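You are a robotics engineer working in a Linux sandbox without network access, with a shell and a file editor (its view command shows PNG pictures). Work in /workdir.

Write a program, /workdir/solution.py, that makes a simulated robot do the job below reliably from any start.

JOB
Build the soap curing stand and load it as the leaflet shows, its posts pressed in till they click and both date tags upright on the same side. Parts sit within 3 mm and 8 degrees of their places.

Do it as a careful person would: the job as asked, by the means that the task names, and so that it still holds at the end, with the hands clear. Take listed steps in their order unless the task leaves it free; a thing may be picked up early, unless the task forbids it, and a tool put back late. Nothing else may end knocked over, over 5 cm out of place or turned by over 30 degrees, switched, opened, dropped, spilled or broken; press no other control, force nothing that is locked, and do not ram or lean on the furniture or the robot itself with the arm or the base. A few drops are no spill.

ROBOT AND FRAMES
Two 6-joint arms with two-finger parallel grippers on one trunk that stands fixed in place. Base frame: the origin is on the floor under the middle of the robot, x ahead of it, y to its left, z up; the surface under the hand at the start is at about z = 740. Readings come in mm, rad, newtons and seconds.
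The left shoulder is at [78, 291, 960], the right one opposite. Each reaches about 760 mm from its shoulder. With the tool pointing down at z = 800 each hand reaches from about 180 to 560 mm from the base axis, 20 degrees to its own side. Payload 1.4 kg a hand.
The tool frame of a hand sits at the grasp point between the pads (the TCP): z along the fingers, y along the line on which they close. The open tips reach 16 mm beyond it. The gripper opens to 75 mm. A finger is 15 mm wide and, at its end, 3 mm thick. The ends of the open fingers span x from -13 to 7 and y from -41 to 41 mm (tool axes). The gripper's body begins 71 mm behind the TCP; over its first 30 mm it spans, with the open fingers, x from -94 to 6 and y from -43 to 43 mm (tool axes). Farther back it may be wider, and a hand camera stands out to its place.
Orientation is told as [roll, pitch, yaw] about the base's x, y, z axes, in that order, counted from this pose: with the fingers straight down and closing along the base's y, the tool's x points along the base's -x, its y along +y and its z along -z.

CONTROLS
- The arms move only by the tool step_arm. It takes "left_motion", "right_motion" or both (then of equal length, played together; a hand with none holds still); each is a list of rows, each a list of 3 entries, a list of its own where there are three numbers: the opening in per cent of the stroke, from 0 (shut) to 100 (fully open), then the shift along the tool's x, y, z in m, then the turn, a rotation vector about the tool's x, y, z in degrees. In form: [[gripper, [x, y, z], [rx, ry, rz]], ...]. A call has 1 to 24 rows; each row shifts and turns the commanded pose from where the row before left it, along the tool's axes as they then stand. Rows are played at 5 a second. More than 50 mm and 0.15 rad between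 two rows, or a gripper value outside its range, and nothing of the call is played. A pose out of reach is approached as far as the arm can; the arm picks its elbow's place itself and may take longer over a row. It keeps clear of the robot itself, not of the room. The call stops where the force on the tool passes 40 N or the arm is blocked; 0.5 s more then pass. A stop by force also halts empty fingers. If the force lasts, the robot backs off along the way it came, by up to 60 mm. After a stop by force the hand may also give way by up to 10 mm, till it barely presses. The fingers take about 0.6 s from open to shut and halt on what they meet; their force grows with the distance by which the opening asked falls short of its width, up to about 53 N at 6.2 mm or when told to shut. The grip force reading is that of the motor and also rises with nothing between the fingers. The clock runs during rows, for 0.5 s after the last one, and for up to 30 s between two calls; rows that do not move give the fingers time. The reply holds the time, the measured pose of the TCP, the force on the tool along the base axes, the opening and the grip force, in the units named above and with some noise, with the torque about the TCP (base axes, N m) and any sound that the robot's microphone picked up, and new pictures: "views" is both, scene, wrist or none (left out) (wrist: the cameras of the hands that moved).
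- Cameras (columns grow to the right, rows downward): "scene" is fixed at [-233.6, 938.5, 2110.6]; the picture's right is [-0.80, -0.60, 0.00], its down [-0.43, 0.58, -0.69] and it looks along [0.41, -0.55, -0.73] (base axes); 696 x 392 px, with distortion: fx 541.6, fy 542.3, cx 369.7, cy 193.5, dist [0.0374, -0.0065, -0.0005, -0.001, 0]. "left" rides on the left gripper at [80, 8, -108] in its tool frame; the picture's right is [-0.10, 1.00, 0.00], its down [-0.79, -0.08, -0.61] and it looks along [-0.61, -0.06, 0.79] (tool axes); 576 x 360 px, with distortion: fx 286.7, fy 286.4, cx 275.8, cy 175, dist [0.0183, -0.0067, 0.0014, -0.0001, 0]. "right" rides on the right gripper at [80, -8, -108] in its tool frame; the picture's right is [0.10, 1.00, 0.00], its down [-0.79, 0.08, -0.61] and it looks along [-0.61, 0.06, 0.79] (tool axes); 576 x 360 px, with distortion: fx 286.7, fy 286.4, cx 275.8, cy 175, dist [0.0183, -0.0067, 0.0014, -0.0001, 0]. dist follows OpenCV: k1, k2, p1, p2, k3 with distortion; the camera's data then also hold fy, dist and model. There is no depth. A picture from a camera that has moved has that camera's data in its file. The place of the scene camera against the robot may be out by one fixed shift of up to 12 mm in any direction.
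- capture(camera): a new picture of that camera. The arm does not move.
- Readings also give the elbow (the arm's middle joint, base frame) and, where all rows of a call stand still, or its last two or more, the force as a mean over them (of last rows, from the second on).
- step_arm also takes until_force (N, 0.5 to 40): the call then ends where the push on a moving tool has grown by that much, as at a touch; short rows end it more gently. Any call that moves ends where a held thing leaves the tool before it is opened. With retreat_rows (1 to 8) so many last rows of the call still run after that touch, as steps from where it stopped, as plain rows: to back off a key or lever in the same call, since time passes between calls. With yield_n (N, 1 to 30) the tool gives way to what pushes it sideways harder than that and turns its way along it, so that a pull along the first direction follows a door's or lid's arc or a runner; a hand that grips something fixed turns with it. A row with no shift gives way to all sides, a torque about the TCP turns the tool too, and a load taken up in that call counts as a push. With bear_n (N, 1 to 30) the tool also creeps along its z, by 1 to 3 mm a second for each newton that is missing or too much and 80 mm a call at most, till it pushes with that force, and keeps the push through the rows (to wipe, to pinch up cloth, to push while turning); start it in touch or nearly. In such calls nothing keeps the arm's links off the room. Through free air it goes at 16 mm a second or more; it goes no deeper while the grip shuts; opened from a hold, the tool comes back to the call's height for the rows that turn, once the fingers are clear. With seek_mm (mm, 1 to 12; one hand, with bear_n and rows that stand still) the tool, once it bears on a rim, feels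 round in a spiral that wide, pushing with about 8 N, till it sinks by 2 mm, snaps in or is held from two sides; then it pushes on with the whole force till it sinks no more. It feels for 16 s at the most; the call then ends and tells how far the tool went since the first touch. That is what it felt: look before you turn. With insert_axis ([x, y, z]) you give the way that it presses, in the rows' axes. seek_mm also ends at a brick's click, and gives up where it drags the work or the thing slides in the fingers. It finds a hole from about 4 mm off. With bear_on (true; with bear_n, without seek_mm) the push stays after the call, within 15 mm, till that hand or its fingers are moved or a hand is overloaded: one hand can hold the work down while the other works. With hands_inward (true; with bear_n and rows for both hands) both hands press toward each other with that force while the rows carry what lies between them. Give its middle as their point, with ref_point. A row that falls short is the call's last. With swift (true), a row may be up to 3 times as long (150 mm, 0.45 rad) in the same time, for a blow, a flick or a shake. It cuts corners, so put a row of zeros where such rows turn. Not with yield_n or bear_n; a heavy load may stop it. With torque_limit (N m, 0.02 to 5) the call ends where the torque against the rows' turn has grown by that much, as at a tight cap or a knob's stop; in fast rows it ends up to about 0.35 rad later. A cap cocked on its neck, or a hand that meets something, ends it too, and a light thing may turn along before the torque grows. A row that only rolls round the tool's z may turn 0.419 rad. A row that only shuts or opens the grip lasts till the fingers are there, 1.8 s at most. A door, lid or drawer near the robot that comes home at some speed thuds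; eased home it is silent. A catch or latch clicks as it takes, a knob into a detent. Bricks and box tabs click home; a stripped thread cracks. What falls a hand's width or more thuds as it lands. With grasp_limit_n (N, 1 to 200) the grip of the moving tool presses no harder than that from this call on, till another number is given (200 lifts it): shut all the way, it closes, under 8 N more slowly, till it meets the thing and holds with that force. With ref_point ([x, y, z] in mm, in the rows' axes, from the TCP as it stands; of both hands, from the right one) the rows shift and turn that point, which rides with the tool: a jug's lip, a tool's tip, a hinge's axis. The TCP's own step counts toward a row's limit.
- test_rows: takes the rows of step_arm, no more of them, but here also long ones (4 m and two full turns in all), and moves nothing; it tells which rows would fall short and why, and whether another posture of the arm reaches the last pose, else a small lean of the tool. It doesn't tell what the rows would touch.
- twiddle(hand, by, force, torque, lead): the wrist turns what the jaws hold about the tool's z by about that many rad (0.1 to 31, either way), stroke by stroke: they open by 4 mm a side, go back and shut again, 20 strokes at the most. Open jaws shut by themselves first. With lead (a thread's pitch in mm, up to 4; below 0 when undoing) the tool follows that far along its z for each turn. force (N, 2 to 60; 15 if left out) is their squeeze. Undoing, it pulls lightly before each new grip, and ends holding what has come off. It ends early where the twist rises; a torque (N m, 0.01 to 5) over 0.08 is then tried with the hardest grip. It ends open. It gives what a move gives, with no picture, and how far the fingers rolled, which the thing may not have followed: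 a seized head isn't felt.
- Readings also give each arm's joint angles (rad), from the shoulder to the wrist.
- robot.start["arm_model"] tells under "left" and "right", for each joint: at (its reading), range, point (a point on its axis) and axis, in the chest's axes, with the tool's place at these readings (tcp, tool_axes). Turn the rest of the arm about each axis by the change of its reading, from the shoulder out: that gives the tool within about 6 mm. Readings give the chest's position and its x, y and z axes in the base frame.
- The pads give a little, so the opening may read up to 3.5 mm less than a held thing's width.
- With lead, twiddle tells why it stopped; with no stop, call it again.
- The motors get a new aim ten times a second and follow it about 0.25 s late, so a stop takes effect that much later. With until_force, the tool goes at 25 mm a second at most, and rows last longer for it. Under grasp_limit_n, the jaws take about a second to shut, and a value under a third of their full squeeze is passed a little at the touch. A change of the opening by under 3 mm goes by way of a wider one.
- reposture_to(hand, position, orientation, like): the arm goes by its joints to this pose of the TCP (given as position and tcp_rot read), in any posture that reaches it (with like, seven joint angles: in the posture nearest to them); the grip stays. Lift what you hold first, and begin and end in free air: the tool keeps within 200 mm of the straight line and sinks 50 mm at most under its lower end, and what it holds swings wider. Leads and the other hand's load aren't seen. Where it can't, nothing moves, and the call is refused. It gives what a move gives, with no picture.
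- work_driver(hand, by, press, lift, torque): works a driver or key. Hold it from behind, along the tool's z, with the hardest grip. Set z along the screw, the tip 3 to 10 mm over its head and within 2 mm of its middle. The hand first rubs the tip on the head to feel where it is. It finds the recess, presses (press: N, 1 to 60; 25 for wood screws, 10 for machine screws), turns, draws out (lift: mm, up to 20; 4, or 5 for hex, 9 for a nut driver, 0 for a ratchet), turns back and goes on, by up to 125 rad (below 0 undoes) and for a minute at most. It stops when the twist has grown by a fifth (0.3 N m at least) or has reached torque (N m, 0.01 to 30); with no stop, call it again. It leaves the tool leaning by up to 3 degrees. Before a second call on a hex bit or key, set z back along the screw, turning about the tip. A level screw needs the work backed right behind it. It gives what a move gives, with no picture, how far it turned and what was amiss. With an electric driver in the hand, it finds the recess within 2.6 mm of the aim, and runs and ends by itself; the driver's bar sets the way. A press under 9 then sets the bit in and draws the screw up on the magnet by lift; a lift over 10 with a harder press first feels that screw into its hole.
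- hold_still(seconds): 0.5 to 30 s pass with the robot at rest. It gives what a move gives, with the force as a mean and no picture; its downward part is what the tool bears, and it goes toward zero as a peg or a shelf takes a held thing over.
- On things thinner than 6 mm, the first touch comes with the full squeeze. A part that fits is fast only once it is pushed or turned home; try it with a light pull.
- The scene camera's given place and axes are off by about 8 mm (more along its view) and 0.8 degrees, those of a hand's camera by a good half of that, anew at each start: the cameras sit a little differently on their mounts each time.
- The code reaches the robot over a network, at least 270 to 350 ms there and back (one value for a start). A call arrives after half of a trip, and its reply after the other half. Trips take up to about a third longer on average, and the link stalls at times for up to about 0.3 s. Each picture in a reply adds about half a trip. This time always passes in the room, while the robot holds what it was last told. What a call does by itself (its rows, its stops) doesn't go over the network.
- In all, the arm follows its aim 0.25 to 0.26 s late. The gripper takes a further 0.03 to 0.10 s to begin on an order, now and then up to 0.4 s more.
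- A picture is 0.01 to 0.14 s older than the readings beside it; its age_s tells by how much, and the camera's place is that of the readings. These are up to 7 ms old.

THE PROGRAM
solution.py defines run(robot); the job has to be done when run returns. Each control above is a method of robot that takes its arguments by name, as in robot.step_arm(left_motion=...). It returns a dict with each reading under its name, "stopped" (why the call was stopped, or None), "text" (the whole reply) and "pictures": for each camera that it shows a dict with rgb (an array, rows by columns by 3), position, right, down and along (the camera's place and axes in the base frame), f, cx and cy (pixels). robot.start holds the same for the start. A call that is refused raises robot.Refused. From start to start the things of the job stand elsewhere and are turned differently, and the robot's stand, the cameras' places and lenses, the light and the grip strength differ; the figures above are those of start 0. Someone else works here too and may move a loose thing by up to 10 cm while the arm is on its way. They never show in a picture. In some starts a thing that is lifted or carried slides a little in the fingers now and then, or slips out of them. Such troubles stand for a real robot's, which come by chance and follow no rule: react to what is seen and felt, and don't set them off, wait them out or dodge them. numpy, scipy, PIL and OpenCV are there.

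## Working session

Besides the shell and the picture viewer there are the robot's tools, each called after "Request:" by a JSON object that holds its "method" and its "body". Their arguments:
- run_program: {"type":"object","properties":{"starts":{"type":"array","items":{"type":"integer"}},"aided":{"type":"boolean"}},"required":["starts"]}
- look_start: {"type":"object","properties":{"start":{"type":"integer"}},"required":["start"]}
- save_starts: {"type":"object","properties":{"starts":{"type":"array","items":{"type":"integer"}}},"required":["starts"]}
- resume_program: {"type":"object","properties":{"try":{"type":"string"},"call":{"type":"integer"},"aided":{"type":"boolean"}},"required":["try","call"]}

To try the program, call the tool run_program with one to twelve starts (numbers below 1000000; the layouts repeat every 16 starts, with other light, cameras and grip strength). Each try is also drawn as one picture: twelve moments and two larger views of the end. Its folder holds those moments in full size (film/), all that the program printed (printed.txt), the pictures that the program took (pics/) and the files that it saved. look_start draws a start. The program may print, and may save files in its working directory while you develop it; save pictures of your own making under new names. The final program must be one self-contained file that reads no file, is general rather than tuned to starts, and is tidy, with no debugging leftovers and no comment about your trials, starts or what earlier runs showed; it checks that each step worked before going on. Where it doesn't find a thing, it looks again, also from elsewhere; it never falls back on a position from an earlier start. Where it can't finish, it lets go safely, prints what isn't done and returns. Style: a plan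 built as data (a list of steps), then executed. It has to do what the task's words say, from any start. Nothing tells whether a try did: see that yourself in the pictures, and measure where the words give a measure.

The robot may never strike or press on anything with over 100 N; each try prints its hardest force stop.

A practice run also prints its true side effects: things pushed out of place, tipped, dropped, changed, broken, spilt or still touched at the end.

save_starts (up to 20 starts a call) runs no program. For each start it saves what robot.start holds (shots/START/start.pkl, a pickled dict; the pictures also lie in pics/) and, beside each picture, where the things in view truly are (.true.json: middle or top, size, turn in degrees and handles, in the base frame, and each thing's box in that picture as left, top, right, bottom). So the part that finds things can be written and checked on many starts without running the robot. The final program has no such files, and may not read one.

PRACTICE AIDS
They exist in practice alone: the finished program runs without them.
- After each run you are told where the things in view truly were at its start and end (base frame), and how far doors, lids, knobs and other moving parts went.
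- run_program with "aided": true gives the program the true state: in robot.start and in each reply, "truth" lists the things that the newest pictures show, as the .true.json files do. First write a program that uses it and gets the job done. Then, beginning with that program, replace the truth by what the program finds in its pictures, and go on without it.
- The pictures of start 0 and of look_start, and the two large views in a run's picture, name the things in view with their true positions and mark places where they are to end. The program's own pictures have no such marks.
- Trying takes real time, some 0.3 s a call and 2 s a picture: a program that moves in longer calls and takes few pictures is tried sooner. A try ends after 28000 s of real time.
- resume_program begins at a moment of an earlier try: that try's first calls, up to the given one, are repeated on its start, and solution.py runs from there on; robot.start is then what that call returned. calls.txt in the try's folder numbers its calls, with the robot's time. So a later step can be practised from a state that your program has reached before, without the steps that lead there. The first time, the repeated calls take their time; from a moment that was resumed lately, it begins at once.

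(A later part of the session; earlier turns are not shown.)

```bash
cd /workdir && cat src/80_job.py src/90_plan.py dev/spy.py dev/trace.py dev/ed.py dev/lib.py dev/show.py
```

```text
# ------------------------------------------------------------------------- moving things

SQUEEZE = {"soap": 15, "tag": 15, "post": 40, "deck": 50}
# How exactly a thing has to meet its seat, in mm, and how far below its origin its foot is.
PLAY = {"soap": 0.8, "tag": 0.55, "post": 0.55, "deck": 1.2}
FOOT = {"soap": 25, "tag": 20, "post": 53, "deck": 0}
SEAT_DEPTH = 12.0


class Handling:
    """One move: takes a thing and leaves it in its seat, or on the table."""

    def __init__(self, scene, move):
        self.scene, self.move, self.arm, self.thing = scene, move, move.arm, move.thing
        self.target = move.target
        if move.seat:
            self.tray = scene.trays[move.seat.tray]
            self.in_tray = inverse(self.tray.pose) @ move.target

    def carry_out(self):
        if self.thing.kind == "deck" and self.move.seat:
            self.scene.go(self.arm, self.scene_hover())
            self.aim(self.arm.look())
        if self.take():
            self.scene.go(self.arm, shift(LIFT * Z) @ self.target @ inverse(self.arm.hold))
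            if self.move.seat:
                self.insert()
            else:
                self.lower()
            self.leave()

    def scene_hover(self):
        return shift(LIFT * Z) @ self.target @ self.move.grasp.pose

    def askew_pose(self):
        return moved(self.thing.pose, np.r_[0, 0, 0, 0, 0, np.radians(self.move.askew)])

    def widest_opening(self, tool):
        """The fingers open wider than they must where there is room."""
        least = opening_for(self.move.grasp.width, self.move.askew)
        joints, obstacles = self.arm.solve(approach_poses(tool)[:3])[0], self.scene.obstacles(self.thing)
        gaps = [obstacles.clearance(self.arm, joints, hand_balls(min(STROKE, least + more))).min() for more in (0, 6, 12)]
        return min(STROKE, least + 6 * sum(gap > min(7, gaps[0] - 0.1) for gap in gaps[1:]))

    def approach(self, pose):
        """Moves gently to a pose. The joints' friction may stop the move, but not twice at one spot."""
        for _ in range(4):
            before = self.arm.pose
            if not self.arm.slide(pose, pace=5, until_force=8) or apart(self.arm.pose, pose)[0] < 3:
                return
            if apart(before, self.arm.pose)[0] < 3:
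                break
        raise Trouble(f"the fingers met something at the {self.thing.name}")

    def take(self):
        """Grips the thing and lifts it. Returns False if it stands otherwise than the move was planned for."""
        arm, thing, grasp, planned = self.arm, self.thing, self.move.grasp, self.thing.pose
        arm.opening = self.widest_opening(self.askew_pose() @ grasp.pose)
        self.scene.go(arm, backed(self.askew_pose() @ grasp.pose, BACK_OFF))
        self.scene.confirm(arm.look(), thing)
        distance, angle = apart(planned, thing.pose)
        if distance > 9 or angle > 8:
            return False
        tight = arm.opening - grasp.width < 9
        if tight:
            self.approach(backed(self.askew_pose() @ grasp.pose, 34))
            self.scene.confirm(arm.look(), thing)
            arm.settle(backed(self.askew_pose() @ grasp.pose, 30), 16 * Z, 0.7)
        self.approach(self.askew_pose() @ grasp.pose)
        astray = difference(self.askew_pose() @ grasp.pose, arm.pose) * (1, 0, 1, 0, 1, 0)
        arm.grip(0, SQUEEZE[thing.kind])
        if not grasp.width - 4.5 < arm.width < grasp.width + 3:
            arm.grip(opening_for(grasp.width, 30))
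            arm.slide(backed(arm.pose, BACK_OFF), pace=10)
            if thing.kind != "deck":
                self.scene.mislay(thing)
            raise Trouble(f"the {thing.name} was not gripped well")
        arm.load, arm.hold, arm.span = thing, inverse(grasp.pose @ twist(astray)), arm.width
        thing.seat = None
        arm.slide(shift(LIFT * Z) @ arm.pose, pace=7)
        return True

    def sight_load(self, picture, rim=None):
        """Finds how the thing sits in the fingers. rim is the height that its origin has, if it is touching."""
        arm, thing = self.arm, self.thing
        pose, axes = picture.tool @ arm.hold, picture.tool[:3, :3]
        prior = spread((2, 0.5, 2), (1, 2, 1), axes)
        slides = [np.eye(4)] + [twist(np.r_[x, 0, z, 0, np.radians(pitch), 0]) for x, z, pitch in
                                ((8, 0, 0), (-8, 0, 0), (0, 8, 0), (0, 0, 10), (0, 0, -10))]
        starts = [picture.tool @ slide @ arm.hold for slide in slides]
        fit = best_fit([picture], thing, starts, prior, (8, 6, 4, 3, 2, 2), ())
        if rim is not None and abs(fit.pose[2, 3] - rim) < 3.5:
            prior[2, 2] += 0.4 ** -2
            sight = unit(fit.pose[:3, 3] - picture.pose[:3, 3])
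            start = shift(sight * (rim - fit.pose[2, 3]) / sight[2]) @ fit.pose
            fit = fit_edges([picture], thing, start, prior, (3, 2, 2), [self.tray])
        if share(fit) > 0.3:
            pose = fit.pose
        thing.pose, arm.hold = pose, inverse(picture.tool) @ pose
        return fit

    def aim(self, picture):
        """Finds the seat as this picture has it."""
        tray_pose = self.scene.sight_tray(picture, self.tray)
        if tray_pose is None:
            raise Trouble(f"the {self.tray.name} is not where it was")
        self.target = tray_pose @ self.in_tray

    def sight(self, touching=False):
        picture = self.arm.look()
        self.thing.pose = picture.tool @ self.arm.hold
        if self.move.seat and self.thing.kind != "deck":
            self.aim(picture)
        self.sight_load(picture, self.target[2, 3] + SEAT_DEPTH if touching else None)

    def tool_at(self, height, offset=(0, 0)):
        """The tool's pose when the thing is so high above its target."""
        return shift(np.r_[offset, height]) @ self.target @ inverse(self.arm.hold)

    def height(self):
        return (self.arm.pose @ self.arm.hold)[2, 3] - self.target[2, 3]

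    def sink(self, depth, force, offset=(0, 0)):
        """Lowers the thing till it touches, and again if that gets it farther."""
        for _ in range(4):
            before = self.height()
            stopped = self.arm.slide(self.tool_at(-depth, offset), pace=3, until_force=force)
            if not stopped or self.height() < 2 or before - self.height() < 1.5 or abs(self.height() - SEAT_DEPTH) < 2:
                break

    def insert(self):
        """Lowers the thing into its seat. If it meets the rim, it looks again and tries beside."""
        arm, thing = self.arm, self.thing
        self.sight()
        if apart(self.tool_at(self.height()), arm.pose)[0] > 6:
            arm.slide(self.tool_at(LIFT - 4), pace=6)
            self.sight()
        for attempt in range(14):
            offset = spokes(8)[attempt * 3 % 8, :2] * max(0, attempt - 1) ** 0.5 * PLAY[thing.kind]
            foot = carry(arm.hold, -FOOT[thing.kind] * self.target[2, :3])
            arm.settle(self.tool_at(SEAT_DEPTH + 4.5, offset), foot, PLAY[thing.kind])
            arm.heard = ""
            self.sink(3, 5, offset)
            if self.height() < SEAT_DEPTH - 4 and self.press():
                return
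            self.sight(touching=True)
            arm.slide(shift(max(4, SEAT_DEPTH + 4 - self.height()) * Z) @ arm.pose, pace=4)
        raise Trouble(f"the {thing.name} does not go into its place")

    def press(self):
        """Pushes the thing home. A post has to click, or to stand a hard push at full depth."""
        arm, post = self.arm, self.thing.kind == "post"
        for force in (10, 18, 26) if post else (7, 10):
            if self.height() < 3 and (not post or force > 10 and "snap" in arm.heard):
                return True
            arm.slide(shift(-(max(self.height(), 0) + force / 1.5) * Z) @ arm.pose, pace=3, until_force=force)
        return self.height() < 3.5

    def lower(self):
        """Lowers the thing onto the table."""
        self.sight()
        self.sink(5, 5)

    def leave(self):
        """Lets go, backs off and checks that the thing stands as it should."""
        arm, thing, seat = self.arm, self.thing, self.move.seat
        arm.load = None
        thing.pose = self.target if seat else arm.pose @ arm.hold
        arm.grip(release_for(self.move.grasp.width))
        arm.slide(backed(arm.pose, RETREAT), pace=8)
        picture = arm.look()
        if seat and thing.kind != "deck":
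            self.aim(picture)
        self.scene.confirm(picture, thing)
        if seat:
            distance, angle = apart(self.target, thing.pose)
            if distance > 5.5 or angle > 9:
                raise Trouble(f"the {thing.name} does not sit in its place")
            thing.seat, thing.pose = seat, self.tray.pose @ self.in_tray


class Job:
    """Works through the steps of a plan."""

    def __init__(self, robot, plan):
        self.scene = Scene(robot, [seat for step in plan for seat in step.seats])
        self.refused = robot.Refused

    def open_seats(self, step):
        return [seat for seat in step.seats if all(thing.seat != seat for thing in self.scene.things)]

    def planner(self, thing, without=()):
        scene = self.scene
        return Planner(scene.arms, scene.table, thing, [other for other in scene.others(thing) if other not in without])

    def next_move(self, seats):
        """Shares the loose things out among the seats and chooses the move to make first."""
        scene, pairs, direct = self.scene, [], {}
        for kind, colour in {seat[:2] for seat in seats}:
            own = [seat for seat in seats if seat[:2] == (kind, colour)]
            loose = [thing for thing in scene.things if (thing.kind, thing.colour, thing.seat) == (kind, colour, None)]
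            for thing in loose:
                planner = self.planner(thing)
                for seat in own:
                    move = planner.move_to(seat, scene.seat_pose(seat), scene.active, True)
                    far = 8 + norm(thing.position - scene.seat_pose(seat)[:3, 3]) / 300
                    direct[thing, seat] = (move.cost if move else far), move
            pairs += min((list(zip(things, own)) for things in itertools.permutations(loose, len(own))),
                         key=lambda share_out: sum(direct[pair][0] for pair in share_out))
        # Far posts go in first, since near ones would be in the way.
        pairs.sort(key=lambda pair: direct[pair][0] - (pair[1].kind == "post") * scene.seat_pose(pair[1])[0, 3] / 25)
        for thing, seat in pairs:
            cost, move = direct[thing, seat]
            if cost > REGRASP_COST:
                move = self.planner(thing).move_to(seat, scene.seat_pose(seat), scene.active, False)
            if move:
                return move
        for thing, seat in pairs:
            move = self.clearing_move(thing, seat)
            if move:
                return move
        raise Trouble(f"the {pairs[0][0].name} can't be taken")

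    def clearing_move(self, thing, seat):
        """A move that takes away a loose soap which leaves the hand no room."""
        scene = self.scene
        loose = [other for other in scene.others(thing) if other.kind == "soap" and not other.seat]
        move = self.planner(thing, loose).move_to(seat, scene.seat_pose(seat), scene.active, False)
        if move:
            source = moved(thing.pose, np.r_[0, 0, 0, 0, 0, np.radians(move.askew)])
            tools = approach_poses(np.array([source, move.target]) @ move.grasp.pose).reshape(-1, 4, 4)
            joints, balls = move.arm.solve(tools)[0], hand_balls(opening_for(move.grasp.width, move.askew))
            for other in loose:
                if Obstacles([other]).clearance(move.arm, joints, balls).min() < 3:
                    aside = self.planner(other).move_aside([thing.position, move.target[:3, 3]])
                    if aside:
                        return aside
        return None

    def put_down(self, arm):
        """Sets down what a hand holds, on the nearest free spot that it can reach."""
        scene, thing = self.scene, arm.load
        arm.slide(shift(LIFT * Z) @ arm.pose, pace=7)
        thing.pose = arm.pose @ arm.hold
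        source = Choices([arm], scene.table, thing.kind, [thing.pose], [Grasp(inverse(arm.hold), round(arm.span), 0)])
        source.costs[:], source.costs[0, 0, 0, 0] = np.inf, 0
        move = self.planner(thing).move_aside([], source)
        if move is None:
            raise Trouble(f"there is no place to set the {thing.name} down")
        handling = Handling(scene, move)
        scene.go(arm, shift(LIFT * Z) @ move.target @ inverse(arm.hold))
        handling.lower()
        handling.leave()

    def recover(self, trouble):
        """Gets the hand empty and into free air after something went wrong."""
        scene, arm = self.scene, self.scene.active
        if isinstance(trouble, Dropped):
            thing, arm.load = arm.load, None
            thing.pose = arm.pose @ arm.hold
            scene.mislay(thing)
        elif arm.load:
            self.put_down(arm)

    def work_off(self, step):
        """Fills all seats of a step."""
        troubles = []
        for _ in range(8 * len(step.seats) + 8):
            try:
                if troubles:
                    self.recover(troubles.pop())
                if self.scene.lost:
                    self.scene.find_lost()
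                if not self.open_seats(step):
                    return
                Handling(self.scene, self.next_move(self.open_seats(step))).carry_out()
            except (Trouble, self.refused) as trouble:
                troubles.append(trouble)
                print(f"Trying again: {trouble}")
        raise Trouble("too many tries have failed")


# ------------------------------------------------------------------------------ the plan

Step = namedtuple("Step", "title seats")


def pockets(tray, *colours):
    """A tray's six pockets from left to right, as seen from the side with the slot."""
    height = TRAY_TOP[tray] - POCKET_DEPTH + SOAP_HALF[2]
    return [Seat("soap", colour, tray, (0, y, height)) for colour, y in zip(colours, POCKETS_Y)]


def slot(tray, colour):
    return [Seat("tag", colour, tray, (SLOT_X, 0, TRAY_TOP[tray] - SLOT_DEPTH + TAG_HALF[2]))]


PLAN = [
    Step("stand the lower soaps in the base",
         pockets("base", "charcoal", "clay", "charcoal", "clay", "charcoal", "clay")),
    Step("put the blue tag into the base", slot("base", "blue")),
    Step("press the four posts in till they click",
         [Seat("post", "wood", "base", (x, y, PLATE_TOP["base"] + POST_BODY / 2)) for x, y in HOLES.values()]),
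    Step("set the deck on the posts, its slot above that of the base",
         [Seat("deck", "wood", "base", (0, 0, PLATE_TOP["base"] + POST_BODY))]),
    Step("stand the upper soaps in the deck",
         pockets("deck", "rose", "honey", "rose", "honey", "rose", "honey")),
    Step("put the orange tag into the deck", slot("deck", "orange")),
]


def run(robot):
    job = Job(robot, PLAN)
    try:
        job.scene.survey()
        for step in PLAN:
            job.work_off(step)
    except (Trouble, robot.Refused) as trouble:
        print(f"Stopped: {trouble}")
        print("Not done:", "; ".join(step.title for step in PLAN if job.open_seats(step)))
    job.scene.park(job.scene.active)


import pickle, time, os, traceback
np.set_printoptions(precision=1, suppress=True, linewidth=200)
cv2.setNumThreads(1)
LOG = open("log.txt", "w") if os.path.basename(os.path.dirname(os.getcwd())) == "runs" else None


def say(*a):
    print(*a, file=LOG, flush=True)


def packed(r):
    r = dict(r); r["pictures"] = {h: {**p, "rgb": cv2.imencode(".png", np.asarray(p["rgb"], np.uint8))[1]} for h, p in r.get("pictures", {}).items()}
    return r


class Spy:
    def __init__(s, robot):
        s.r = robot; s.start = robot.start; s.Refused = robot.Refused; s.n = 0; s.t0 = time.time(); s.truth = None
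        s.f = open("log.pkl", "wb"); pickle.dump(packed(s.start), s.f)

    def __getattr__(s, name):
        def call(**k):
            r = getattr(s.r, name)(**k); s.n += 1; pickle.dump((name, k, packed(r)), s.f); s.f.flush()
            if r.get("truth"): s.truth = r["truth"]
            if name != "capture":
                h = "left" if "left_motion" in k else "right"
                say("   #%d t%.0f/%.0f/%.0f %s n%d" % (s.n, r["time_s"], time.time() - s.t0, time.process_time(), h[0], len(k.get(h + "_motion", []))),
                    " ".join("%s=%s" % (a[:5], b) for a, b in k.items() if "motion" not in a),
                    np.array(r[h + "_position"]), "F", np.array(r[h + "_contact_force"]), "w", r[h + "_gripper_width"], r[h + "_finger_force"], (r["stopped"] or "")[:110], r.get("heard") or "")
            else: say("   #%d picture %s" % (s.n, k["camera"]))
            return r
        return call


_run = run
_print = print
def print(*a, **k):
    if "file" in k: return _print(*a, **k)
    say("!!", *a)
    global _n
    _n += 1
    if _n < 7 or str(a[0]).startswith(("Stopped", "Not done", "END")): _print(*[str(x)[:110] for x in a])
_n = 0
STATE = open("state.pkl", "wb") if LOG else None
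D = np.array([1, 1, 1, 57.3, 57.3, 57.3])
def lean_of(M): return int(np.degrees(np.arctan2(-M[2, 0], -M[2, 2])))
def snap(tag):
    sc = JOB.scene
    pickle.dump((SPY.n, tag, [a.error for a in sc.arms], [(t.kind, t.colour, t.pose, t.seat and tuple(t.seat)) for t in sc.things],
                 [(a.name, a.hold) for a in sc.arms if a.load], sc.table and dict(sc.table.__dict__)), STATE); STATE.flush()
def wrap(cls, name, before=None, after=None):
    old = getattr(cls, name)
    def new(self, *a, **k):
        keep = before(self, *a, **k) if before else None
        r = old(self, *a, **k)
        if after: after(self, keep, r, *a, **k)
        return r
    setattr(cls, name, new)
def _init(self, keep, r, *a):
    global JOB
    JOB = self
wrap(Job, "__init__", None, _init)
def _move(s):
    m = s.move; snap("move")
    say("MOVE", m.thing.name, m.thing.position, m.arm.name, "w%d lean %d>%d askew %d cost %.1f" % (m.grasp.width, lean_of(m.thing.pose @ m.grasp.pose), lean_of(m.target @ m.grasp.pose), m.askew, m.cost), "SEAT" if m.seat else "STAGE", m.target[:3, 3])
wrap(Handling, "carry_out", _move)
wrap(Scene, "survey", None, lambda s, k, r: (snap("survey"), say("SURVEY", [(t.name, t.position.round().tolist()) for t in s.things], "lost", [t.name for t in s.lost])))
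wrap(Scene, "confirm", lambda s, p, t: (snap("confirm " + t.name), t.pose)[1], lambda s, k, r, p, t: say("  confirm", t.name, step_between(k, t.pose) * D, "share %.2f n%d" % (share(r), r.samples)))
wrap(Scene, "sight_tray", lambda s, p, t: t.pose, lambda s, k, r, p, t: say("  tray", None if r is None else step_between(k, r) * D))
wrap(Handling, "sight_load", lambda s, p, rim=None: (snap("load"), p.tool @ s.arm.hold)[1], lambda s, k, r, p, rim=None: say("  load", step_between(k, r.pose) * D, "share %.2f n%d" % (share(r), r.samples), "rel", step_between(s.target, s.thing.pose) * D, "TOUCH" if rim else ""))
wrap(Handling, "sink", None, lambda s, k, r, *a: say("  sunk", step_between(s.target, s.arm.pose @ s.arm.hold) * D, a[2:]))
wrap(Handling, "press", None, lambda s, k, r: say("  pressed", r, "%.1f" % s.height(), s.arm.heard))
wrap(Scene, "mislay", lambda s, t: (snap("mislay"), say("  MISLAY", t.name, t.position)))
wrap(Scene, "pick_out", lambda s, *a: (snap("search"), list(s.lost))[1], lambda s, k, r, *a: say("  FOUND", [(t.name, t.position.round().tolist(), t.pose[2, :3].round(2).tolist(), bool(t.seat)) for t in k if t not in s.lost], "lost", [t.name for t in s.lost]))
_refit = refit
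def run(robot):
    global SPY
    SPY = Spy(robot)
    try: _run(SPY)
    except Exception: say(traceback.format_exc()); _print(traceback.format_exc()[-250:])
    snap("end"); print("END calls %d cpu %.0f troubles %d seated %d" % (SPY.n, time.process_time(), _n, sum(bool(t.seat) for t in JOB.scene.things)))
def sub(p,*pairs):
    p='/workdir/'+p;s=open(p).read()
    for a,b in zip(pairs[::2],pairs[1::2]):
        assert s.count(a)==1,(p,a,s.count(a));s=s.replace(a,b)
    open(p,'w').write(s)
def between(p,a,b,new):
    p='/workdir/'+p;s=open(p).read();i=s.index(a);j=s.index(b,i) if b else len(s);open(p,'w').write(s[:i]+new+s[j:])
import sys,pickle,glob,time,os;sys.path.insert(0,'/workdir/dev')
exec(compile(''.join(open(f).read() for f in sorted(glob.glob('/workdir/src/*.py'))),'/workdir/v/built.py','exec'))
open('/workdir/v/built.py','w').write(''.join(open(f).read() for f in sorted(glob.glob('/workdir/src/*.py'))))
np.set_printoptions(precision=2,suppress=True,linewidth=190)
from sheet import sheet
def arms_of(st):
    class R: start=st
    return {h:Arm(R,h,k) for h,k in (('left',1),('right',-1))}
def overlay(p,things,k=2,im=None,others=()):
    if im is None: im=cv2.resize(p.rgb,None,fx=k,fy=k,interpolation=cv2.INTER_CUBIC)
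    for t in things:
        pts=visible_edges(p,t,t.pose,others)[0]
        for u in p.project(pts): cv2.circle(im,tuple(int(v) for v in np.round((u+.5)*k-.5)),1 if k>2 else 0,(0,255,255),-1)
    return im
def handline(p,im,k=2):
    m=cv2.resize(p.hand,None,fx=k,fy=k);cs,_=cv2.findContours(m,cv2.RETR_LIST,cv2.CHAIN_APPROX_NONE);cv2.drawContours(im,cs,-1,(255,0,255),1);return im
def unpack(r):
    r['pictures']={h:{**p,'rgb':cv2.imdecode(p['rgb'],1)} for h,p in r['pictures'].items()};return r
def readlog(d):
    f=open(d+'/log.pkl','rb');st=unpack(pickle.load(f));L=[]
    while True:
        try: n,k,r=pickle.load(f)
        except Exception: return st,L
        L.append((n,k,unpack(r)))
def survey_of(s):
    d='/workdir/runs/007_start%d'%s;st,L=readlog(d);A=arms_of(st);E,T=pickle.load(open(d+'/cal.pkl','rb'))
    A['right'].error,A['left'].error=E;P=[]
    for n,k,r in L:
        if n=='capture': P.append(Picture(r['pictures'][k['camera']],A[k['camera']]))
        else:
            for a in A.values(): a.note(r)
    return A,P,[Thing('base','brown',T[0]),Thing('deck','wood',T[1])],st
sys.path.insert(0,'/workdir')
def truth_things(s):
    from tr import things
    os.chdir('/workdir');out=[]
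    for t in things(s%16):
        n=t['name'].split()
        if n[-1]=='soap':
            M=level(t['centre'],t['yaw']-90)
            if t['tilt']==90: M=M@turn(X,90)
            x=Thing('soap',n[1],M);x.tilt=t['tilt'];out.append(x)
        if n[-1]=='tag': x=Thing('tag',n[0],level(t['centre'],0));x.tilt=0;out.append(x)
    b=[x for x in out if x.colour=='orange'][0].position+(188,260,0)
    for y in (229,281,333,385): x=Thing('post','wood',level((b[0]-188,b[1]+y,802),0));x.tilt=0;out.append(x)
    return out,b
def detail(p,t,pose=None,others=(),k=5,size=300):
    pose=t.pose if pose is None else pose
    pts,nr,kd=visible_edges(p,t,pose,others);c=p.project(pose[:3,3]);o=c-size/2/k
    im=cv2.warpAffine(p.rgb,np.array([[k,0,-o[0]*k],[0,k,-o[1]*k]],float),(size,size),flags=cv2.INTER_CUBIC)
    if len(pts):
        ac=unit((nr@p.pose[:3,:3])[:,:2]);px=p.project(pts);off,cl=match_edges(p,t,px,ac,kd,2)
        for u,a,f,w in zip(px,ac,off,cl):
            g=w*np.exp(-.5*(f/.6)**2);cv2.circle(im,tuple(np.round((u-o)*k).astype(int).tolist()),1,(0,255,255) if g>.5 else (255,0,0) if w<.5 else (255,255,0),-1)
    return im
class Run:
    def __init__(s,d):
        s.d=d='/workdir/runs/'+d;f=open(d+'/log.pkl','rb');s.st=unpack(pickle.load(f));s.L=[None];s.S=[]
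        while True:
            try: s.L.append(pickle.load(f))
            except Exception: break
        f=open(d+'/state.pkl','rb')
        while True:
            try: s.S.append(pickle.load(f))
            except Exception: break
        s.A=arms_of(s.st);s.A['right'].error,s.A['left'].error=s.S[-1][2]
    def pic(s,n):
        k=s.L[n][1];a=s.A[k['camera']]
        for m in range(n-1,0,-1):
            if s.L[m][0]=='step_arm': a.note(s.L[m][2]);break
        p=s.L[n][2]['pictures'][k['camera']];return Picture({**p,'rgb':cv2.imdecode(p['rgb'],1)},a)
    def snap(s,n,tag=''):
        c=[x for x in s.S if x[0]<=n and x[1].startswith(tag)];x=[y for y in c if y[0]==c[-1][0]][0]
        T=[]
        for k,c,M,seat in x[3]: T.append(Thing(k,c,M));T[-1].seat=seat and Seat(*seat)
        tab=Table.__new__(Table);tab.__dict__.update(x[5] or {});return T,dict(x[4]),tab
    def truth(s,n): return s.L[n][2].get('truth')
def grid(ims,cols,name='v/a.png'):
    h=max(i.shape[0] for i in ims);w=max(i.shape[1] for i in ims);ims=[np.pad(i,((0,h-i.shape[0]),(0,w-i.shape[1]),(0,0))) for i in ims]
    ims+=[ims[0]*0]*(-len(ims)%cols);cv2.imwrite('/workdir/'+name,np.vstack([np.hstack(ims[k:k+cols]) for k in range(0,len(ims),cols)])[...,::-1])
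def label(im,t): cv2.putText(im,str(t),(4,16),0,.55,(255,255,0),2);return im
from lib import *
R=Run(sys.argv[1]);ims=[];k=float(os.environ.get('K',1))
for n in map(int,sys.argv[2:]):
    p=R.pic(n);T=R.snap(n)[0];im=cv2.resize(p.rgb,None,fx=k,fy=k,interpolation=cv2.INTER_CUBIC)
    for t in T:
        if norm(t.position-p.pose[:3,3])<480: overlay(p,[t],k,im,[x for x in T if x is not t])
    ims.append(label(im,n))
grid(ims,int(os.environ.get('C',3 if k==1 else 2)))
```

```bash
cd /workdir && ls runs | tail -8; sed -n '/SURVEY/,$p' runs/008_start0/log.txt | cut -c1-190 | head -70; echo ...; grep -n "MOVE\|!!" runs/008_start0/log.txt | cut -c1-160
```

```text
007_start3
007_start5
007_start6
007_start8
007_start9
008_start0
008_start10
008_start7
SURVEY [('base', [534.0, -72.0, 746.0]), ('deck', [394.0, -72.0, 746.0]), ('post', [346.0, 157.0, 802.0]), ('post', [346.0, 210.0, 802.0]), ('post', [346.0, 262.0, 802.0]), ('post', [346.0, 
MOVE clay soap [ 385.7 -521.9  765.7] right w22 lean 14>15 askew 0 cost 0.6 SEAT [ 533.7 -193.2  789. ]
   #43 t102/154/17 l n12  [ 227.3  471.3 1020. ] F [-1.  -0.4 -1.6] w 0.1 40.3  
   #44 t104/157/17 r n9  [ 372.  -520.5  836.4] F [-2.2  1.5  1.1] w 43.4 0.0  
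   #45 picture right
  confirm clay soap [ 1.1  0.8  0.4 -0.6 -0.2 -0.1] share 0.79 n74
   #46 t108/162/17 r n12 until=8 [ 383.8 -519.6  777.3] F [-0.8 -0.1  0.4] w 43.4 0.1  
   #47 t111/166/17 r n1 grasp=15 [ 384.4 -520.2  776.4] F [ 1.5 -1.6  3.6] w 21.5 11.5  
   #48 t112/169/17 r n4  [ 384.6 -520.1  801.3] F [ 2.5 -1.6 -1.4] w 21.5 11.2  
   #49 t117/177/17 r n18  [ 532.7 -193.2  832.3] F [ 1.3  0.3 -0.2] w 21.5 12.0  
   #50 picture right
  tray [ 0.3 -0.2 -0.6  0.   0.4  0. ]
  load [ 0.   0.2  0.8  0.1 -0.6  0.3] share 0.70 n74 rel [-1.7  0.4 31.   0.1 -0.8  0.5] 
   #51 t119/183/17 r n4  [ 533.5 -194.6  814.3] F [-4. -1. -1.] w 21.5 11.8  
   #52 t120/184/17 r n1  [ 535.3 -192.6  816. ] F [-2. -1. -1.] w 21.5 11.9  
   #53 t121/186/17 r n1  [ 534.6 -193.8  815.5] F [ 3.5  0.4 -0.6] w 21.5 12.1  
   #54 t124/191/17 r n7 until=5 [ 534.  -193.4  800.6] F [ 0.1 -0.3  0.3] w 21.5 11.9  
  sunk [-0.2  0.   0.6  0.1  0.1 -0.1] (array([0., 0.]),)
  pressed True 0.6 
   #55 t125/194/17 r n1  [ 534.4 -193.2  800.2] F [-2.1 -1.2  0.5] w 30.0 0.2  
   #56 t127/196/17 r n5  [ 530.1 -193.6  832.6] F [-0.7 -1.1 -1.5] w 30.0 0.0  
   #57 picture right
  tray [-0.4  1.9  0.4  0.   0.3  0.2]
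  confirm clay soap [ 0.2  1.6  0.4  0.1 -0.3  0.1] share 0.83 n44
MOVE charcoal soap [ 396.5 -339.4  771. ] right w22 lean 14>15 askew 0 cost 0.2 SEAT [ 534. -149.  789.]
   #58 t131/202/18 r n10  [ 385.8 -338.4  843.4] F [-0.8  0.8  2.2] w 43.7 0.0  
   #59 picture right
  confirm charcoal soap [ 1.1  1.  -0.1 -0.3  0.1  0.3] share 0.91 n67
   #60 t135/208/18 r n13 until=8 [ 392.4 -339.   781.4] F [-0.1  0.4  1.7] w 43.7 0.0  
   #61 t138/212/18 r n1 grasp=15 [ 392.7 -338.7  780.6] F [ 0.4  0.1 -0.5] w 21.6 10.6  
   #62 t139/215/18 r n4  [ 392.6 -338.3  805.5] F [ 0.2 -0.6 -1.5] w 21.6 10.6  
   #63 t143/222/18 r n14  [ 530.  -148.2  829.9] F [-3.7 -1.  -0.1] w 21.6 10.8  
   #64 picture right
  tray [ 0.4 -1.5 -0.   0.   0.4 -0.1]
  load [ 0.8  0.2  1.7 -0.4 -0.4  0. ] share 0.59 n74 rel [-0.7  2.2 29.9 -0.4 -0.4  0.4] 
   #65 t145/227/18 r n3  [ 530.5 -150.9  817.2] F [-1.1  0.8 -0.6] w 21.6 10.7  
   #66 t146/229/18 r n1  [ 532.4 -151.1  814.5] F [-4.5 -1.   0.2] w 21.6 10.9  
   #67 t147/231/18 r n1  [ 531.8 -150.3  814.9] F [-0.1  0.6 -0.5] w 21.6 11.0  
   #68 t149/236/18 r n7 until=5 [ 530.7 -150.9  799.5] F [1.6 0.6 1.9] w 21.6 10.4  
  sunk [-0.4 -0.5 -0.   0.3  0.1 -0.1] (array([0., 0.]),)
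  pressed True -0.0 
   #69 t150/238/18 r n1  [ 531.  -150.6  798.6] F [-3.7 -0.9  0.2] w 29.8 0.1  
   #70 t152/240/18 r n5  [ 526.4 -151.   830.7] F [ 0.7 -0.4 -0.5] w 29.8 0.1  
   #71 picture right
  tray [-0.1  1.2  0.8  0.1  0.3  0.1]
  confirm charcoal soap [ 0.5  1.5  0.1  0.3 -0.1 -0.1] share 0.89 n44
MOVE clay soap [551.2 154.2 771.5] right w22 lean 51>52 askew 0 cost 1.4 SEAT [ 534.1 -106.8  789. ]
   #72 t156/247/19 r n12  [503.2 143.2 853.4] F [-0.2  0.1  1.2] w 44.1 0.0  
   #73 picture right
  confirm clay soap [ 1.1 -1.4 -0.3  0.2  0.  -0.4] share 0.85 n60
   #74 t161/253/19 r n13 until=8 [528.8 146.9 798.3] F [1.7 2.2 0.6] w 44.1 0.1  
   #75 t164/258/19 r n1 grasp=15 [529.7 147.6 798.1] F [-3.6 -3.5 -0.1] w 21.7 10.2  
   #76 t165/261/19 r n4  [528.2 145.3 816.7] F [-1.2 -0.5 -2.4] w 21.7 10.3  
   #77 t169/270/19 r n14  [ 505.5 -106.7  840.4] F [-2.8 -1.8  0.4] w 21.7 10.3  
   #78 picture right
  tray [ 0.2  0.6 -1.6  0.1  0.6 -0. ]
  load [-0.3 -0.1  0.8 -0.2 -0.1 -0.3] share 0.76 n74 rel [-3.1 -0.6 30.3 -0.3 -0.3 -0. ] 
   #79 t171/275/19 r n3  [ 509.2 -105.9  826.2] F [-1.5 -1.3 -0.3] w 21.7 10.0  
   #80 t173/280/19 r n7 until=5 [ 511.5 -105.2  810.2] F [-2.  -0.8  2.7] w 21.7 10.1  
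  sunk [ 3.   0.5  0.2  0.1 -0.4 -0.3] (array([0., 0.]),)
  pressed True 0.2 
   #81 t175/285/19 r n1  [ 511.6 -105.7  810.6] F [ 0.6  0.  -0.2] w 29.7 0.0  
   #82 t177/288/19 r n5  [ 498.4 -103.7  842.2] F [ 2.4  0.9 -2. ] w 29.7 0.1  
   #83 picture right
  tray [-0.1  0.1 -1.2  0.2  0.5  0. ]
  confirm clay soap [ 1.6  1.   0.4  0.3 -0.4  0.1] share 0.84 n44
MOVE charcoal soap [690.9 231.6 763.8] left w22 lean 44>45 askew 0 cost 1.6 SEAT [533.8  51.1 789. ]
   #84 t182/295/20 r n17  [ 224.2 -469.9 1017.9] F [ 2.1 -1.9  0.4] w 29.7 0.1  
   #85 t186/298/20 l n17  [665.2 244.4 835.4] F [-4.7  0.1  0.9] w 43.4 0.1  
   #86 picture left
...
45:MOVE clay soap [ 385.7 -521.9  765.7] right w22 lean 14>15 askew 0 cost 0.6 SEAT [ 533.7 -193.2  789. ]
68:MOVE charcoal soap [ 396.5 -339.4  771. ] right w22 lean 14>15 askew 0 cost 0.2 SEAT [ 534. -149.  789.]
90:MOVE clay soap [551.2 154.2 771.5] right w22 lean 51>52 askew 0 cost 1.4 SEAT [ 534.1 -106.8  789. ]
110:MOVE charcoal soap [690.9 231.6 763.8] left w22 lean 44>45 askew 0 cost 1.6 SEAT [533.8  51.1 789. ]
131:MOVE clay soap [366.6 387.9 767.7] left w22 lean 16>22 askew 0 cost 1.4 SEAT [532.    5.4 789. ]
245:MOVE charcoal soap [ 724.3 -334.8  761.5] right w22 lean 52>52 askew -10 cost 3.4 SEAT [532. -37. 789.]
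251:!! Trying again: the fingers met something at the charcoal soap
252:MOVE charcoal soap [ 722.1 -334.   761.7] right w22 lean 52>52 askew -10 cost 2.9 SEAT [532. -37. 789.]
258:!! Trying again: the fingers met something at the charcoal soap
259:MOVE charcoal soap [ 722.7 -336.1  761.8] right w22 lean 52>52 askew -10 cost 3.0 SEAT [532. -37. 789.]
264:!! Trying again: the fingers met something at the charcoal soap
265:MOVE charcoal soap [ 723.  -336.2  762. ] right w22 lean 52>52 askew -10 cost 3.0 SEAT [532. -37. 789.]
271:!! Trying again: the fingers met something at the charcoal soap
272:MOVE charcoal soap [ 722.6 -336.   762.1] right w22 lean 52>52 askew -10 cost 3.0 SEAT [532. -37. 789.]
277:!! Trying again: the fingers met something at the charcoal soap
278:MOVE charcoal soap [ 722.9 -335.8  762.3] right w22 lean 52>52 askew -10 cost 3.1 SEAT [532. -37. 789.]
286:!! Trying again: the fingers met something at the charcoal soap
287:MOVE charcoal soap [ 723.  -335.8  762.5] right w22 lean 51>52 askew -10 cost 3.1 SEAT [532. -37. 789.]
295:!! Trying again: the fingers met something at the charcoal soap
296:MOVE charcoal soap [ 722.4 -336.3  762.5] right w22 lean 51>52 askew -10 cost 3.0 SEAT [532. -37. 789.]
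301:!! Trying again: the fingers met something at the charcoal soap
302:MOVE charcoal soap [ 722.8 -336.2  762.7] right w22 lean 51>52 askew -10 cost 3.1 SEAT [532. -37. 789.]
308:!! Trying again: the fingers met something at the charcoal soap
309:MOVE charcoal soap [ 722.6 -335.5  762.9] right w22 lean 51>52 askew -10 cost 3.0 SEAT [532. -37. 789.]
315:!! Trying again: the fingers met something at the charcoal soap
316:MOVE charcoal soap [ 722.6 -336.4  763.3] right w22 lean 51>52 askew -10 cost 3.0 SEAT [532. -37. 789.]
321:!! Trying again: the fingers met something at the charcoal soap
322:MOVE charcoal soap [ 722.4 -336.4  763.5] right w22 lean 51>52 askew -10 cost 3.1 SEAT [532. -37. 789.]
328:!! Trying again: the fingers met something at the charcoal soap
329:MOVE charcoal soap [ 722.  -336.6  763.4] right w22 lean 51>52 askew -10 cost 3.0 SEAT [532. -37. 789.]
335:!! Trying again: the fingers met something at the charcoal soap
336:MOVE charcoal soap [ 721.8 -337.   763.4] right w22 lean 51>52 askew -10 cost 3.0 SEAT [532. -37. 789.]
344:!! Trying again: the fingers met something at the charcoal soap
345:MOVE charcoal soap [ 722.  -336.4  763.4] right w22 lean 51>52 askew -10 cost 3.0 SEAT [532. -37. 789.]
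351:!! Trying again: the fingers met something at the charcoal soap
352:MOVE charcoal soap [ 722.  -336.6  763.6] right w22 lean 51>52 askew -10 cost 3.0 SEAT [532. -37. 789.]
357:!! Trying again: the fingers met something at the charcoal soap
358:MOVE charcoal soap [ 722.  -337.2  763.6] right w22 lean 51>52 askew -10 cost 3.0 SEAT [532. -37. 789.]
364:!! Trying again: the fingers met something at the charcoal soap
365:MOVE charcoal soap [ 721.7 -337.5  763.5] right w22 lean 51>52 askew -10 cost 3.0 SEAT [532. -37. 789.]
371:!! Trying again: the fingers met something at the charcoal soap
372:MOVE charcoal soap [ 721.3 -337.7  763.4] right w22 lean 51>52 askew -10 cost 2.9 SEAT [532. -37. 789.]
378:!! Trying again: the fingers met something at the charcoal soap
379:MOVE charcoal soap [ 721.8 -337.3  763.7] right w22 lean 52>52 askew -10 cost 2.9 SEAT [532. -37. 789.]
386:!! Trying again: the fingers met something at the charcoal soap
387:MOVE charcoal soap [ 721.6 -337.3  763.7] right w22 lean 52>52 askew -10 cost 2.9 SEAT [532. -37. 789.]
395:!! Trying again: the fingers met something at the charcoal soap
396:MOVE charcoal soap [ 720.7 -337.9  763.3] right w22 lean 52>52 askew -10 cost 2.9 SEAT [532. -37. 789.]
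401:!! Trying again: the fingers met something at the charcoal soap
402:MOVE charcoal soap [ 721.6 -337.4  763.6] right w22 lean 52>52 askew -10 cost 2.9 SEAT [532. -37. 789.]
408:!! Trying again: the fingers met something at the charcoal soap
409:MOVE charcoal soap [ 721.5 -337.2  763.5] right w22 lean 52>52 askew -10 cost 2.9 SEAT [532. -37. 789.]
414:!! Trying again: the fingers met something at the charcoal soap
415:MOVE charcoal soap [ 721.6 -337.1  763.6] right w22 lean 52>52 askew -10 cost 2.9 SEAT [532. -37. 789.]
423:!! Trying again: the fingers met something at the charcoal soap
424:MOVE charcoal soap [ 722.  -336.1  763.8] right w22 lean 52>52 askew -10 cost 3.0 SEAT [532. -37. 789.]
430:!! Trying again: the fingers met something at the charcoal soap
431:MOVE charcoal soap [ 721.8 -337.4  763.7] right w22 lean 51>52 askew -10 cost 3.0 SEAT [532. -37. 789.]
439:!! Trying again: the fingers met something at the charcoal soap
440:MOVE charcoal soap [ 721.2 -336.9  763.8] right w22 lean 51>52 askew -10 cost 3.0 SEAT [532. -37. 789.]
446:!! Trying again: the fingers met something at the charcoal soap
447:MOVE charcoal soap [ 721.9 -336.8  764. ] right w22 lean 51>52 askew -10 cost 3.0 SEAT [532. -37. 789.]
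479:MOVE blue tag [ 346.4 -422.7  766.3] right w40 lean 18>18 askew 0 cost 2.2 SEAT [497.8 -70.1 784. ]
503:MOVE post [346.2 157.3 801.9] right w18 lean 22>22 askew 0 cost 0.1 SEAT [ 569.2 -232.2  805. ]
513:!! Trying again: the base is not where it was
515:!! Trying again: there is no place to set the post down
517:!! Trying again: there is no place to set the post down
519:!! Trying again: there is no place to set the post down
521:!! Trying again: there is no place to set the post down
523:!! Trying again: there is no place to set the post down
524:!! Trying again: a place is out of reach
525:!! Trying again: a place is out of reach
526:!! Trying again: a place is out of reach
527:!! Trying again: a place is out of reach
528:!! Trying again: a place is out of reach
529:!! Trying again: a place is out of reach
530:!! Trying again: a place is out of reach
531:!! Trying again: a place is out of reach
532:!! Trying again: a place is out of reach
533:!! Trying again: a place is out of reach
534:!! Trying again: a place is out of reach
535:!! Trying again: a place is out of reach
536:!! Trying again: a place is out of reach
537:!! Trying again: a place is out of reach
538:!! Trying again: a place is out of reach
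539:!! Trying again: a place is out of reach
540:!! Trying again: a place is out of reach
541:!! Trying again: a place is out of reach
542:!! Trying again: a place is out of reach
543:!! Trying again: a place is out of reach
544:!! Trying again: a place is out of reach
545:!! Trying again: a place is out of reach
546:!! Trying again: a place is out of reach
547:!! Trying again: a place is out of reach
548:!! Trying again: a place is out of reach
549:!! Trying again: a place is out of reach
550:!! Trying again: a place is out of reach
551:!! Trying again: a place is out of reach
552:!! Trying again: a place is out of reach
553:!! Trying again: a place is out of reach
554:!! Trying again: a place is out of reach
555:!! Trying again: a place is out of reach
556:!! Trying again: a place is out of reach
557:!! Trying again: a place is out of reach
558:!! Stopped: too many tries have failed
559:!! Not done: press the four posts in till they click; set the deck on the posts, its slot above that of the base; stand the upper soaps in the deck; put the
561:!! END calls 339 cpu 34 troubles 70 seated 7
```

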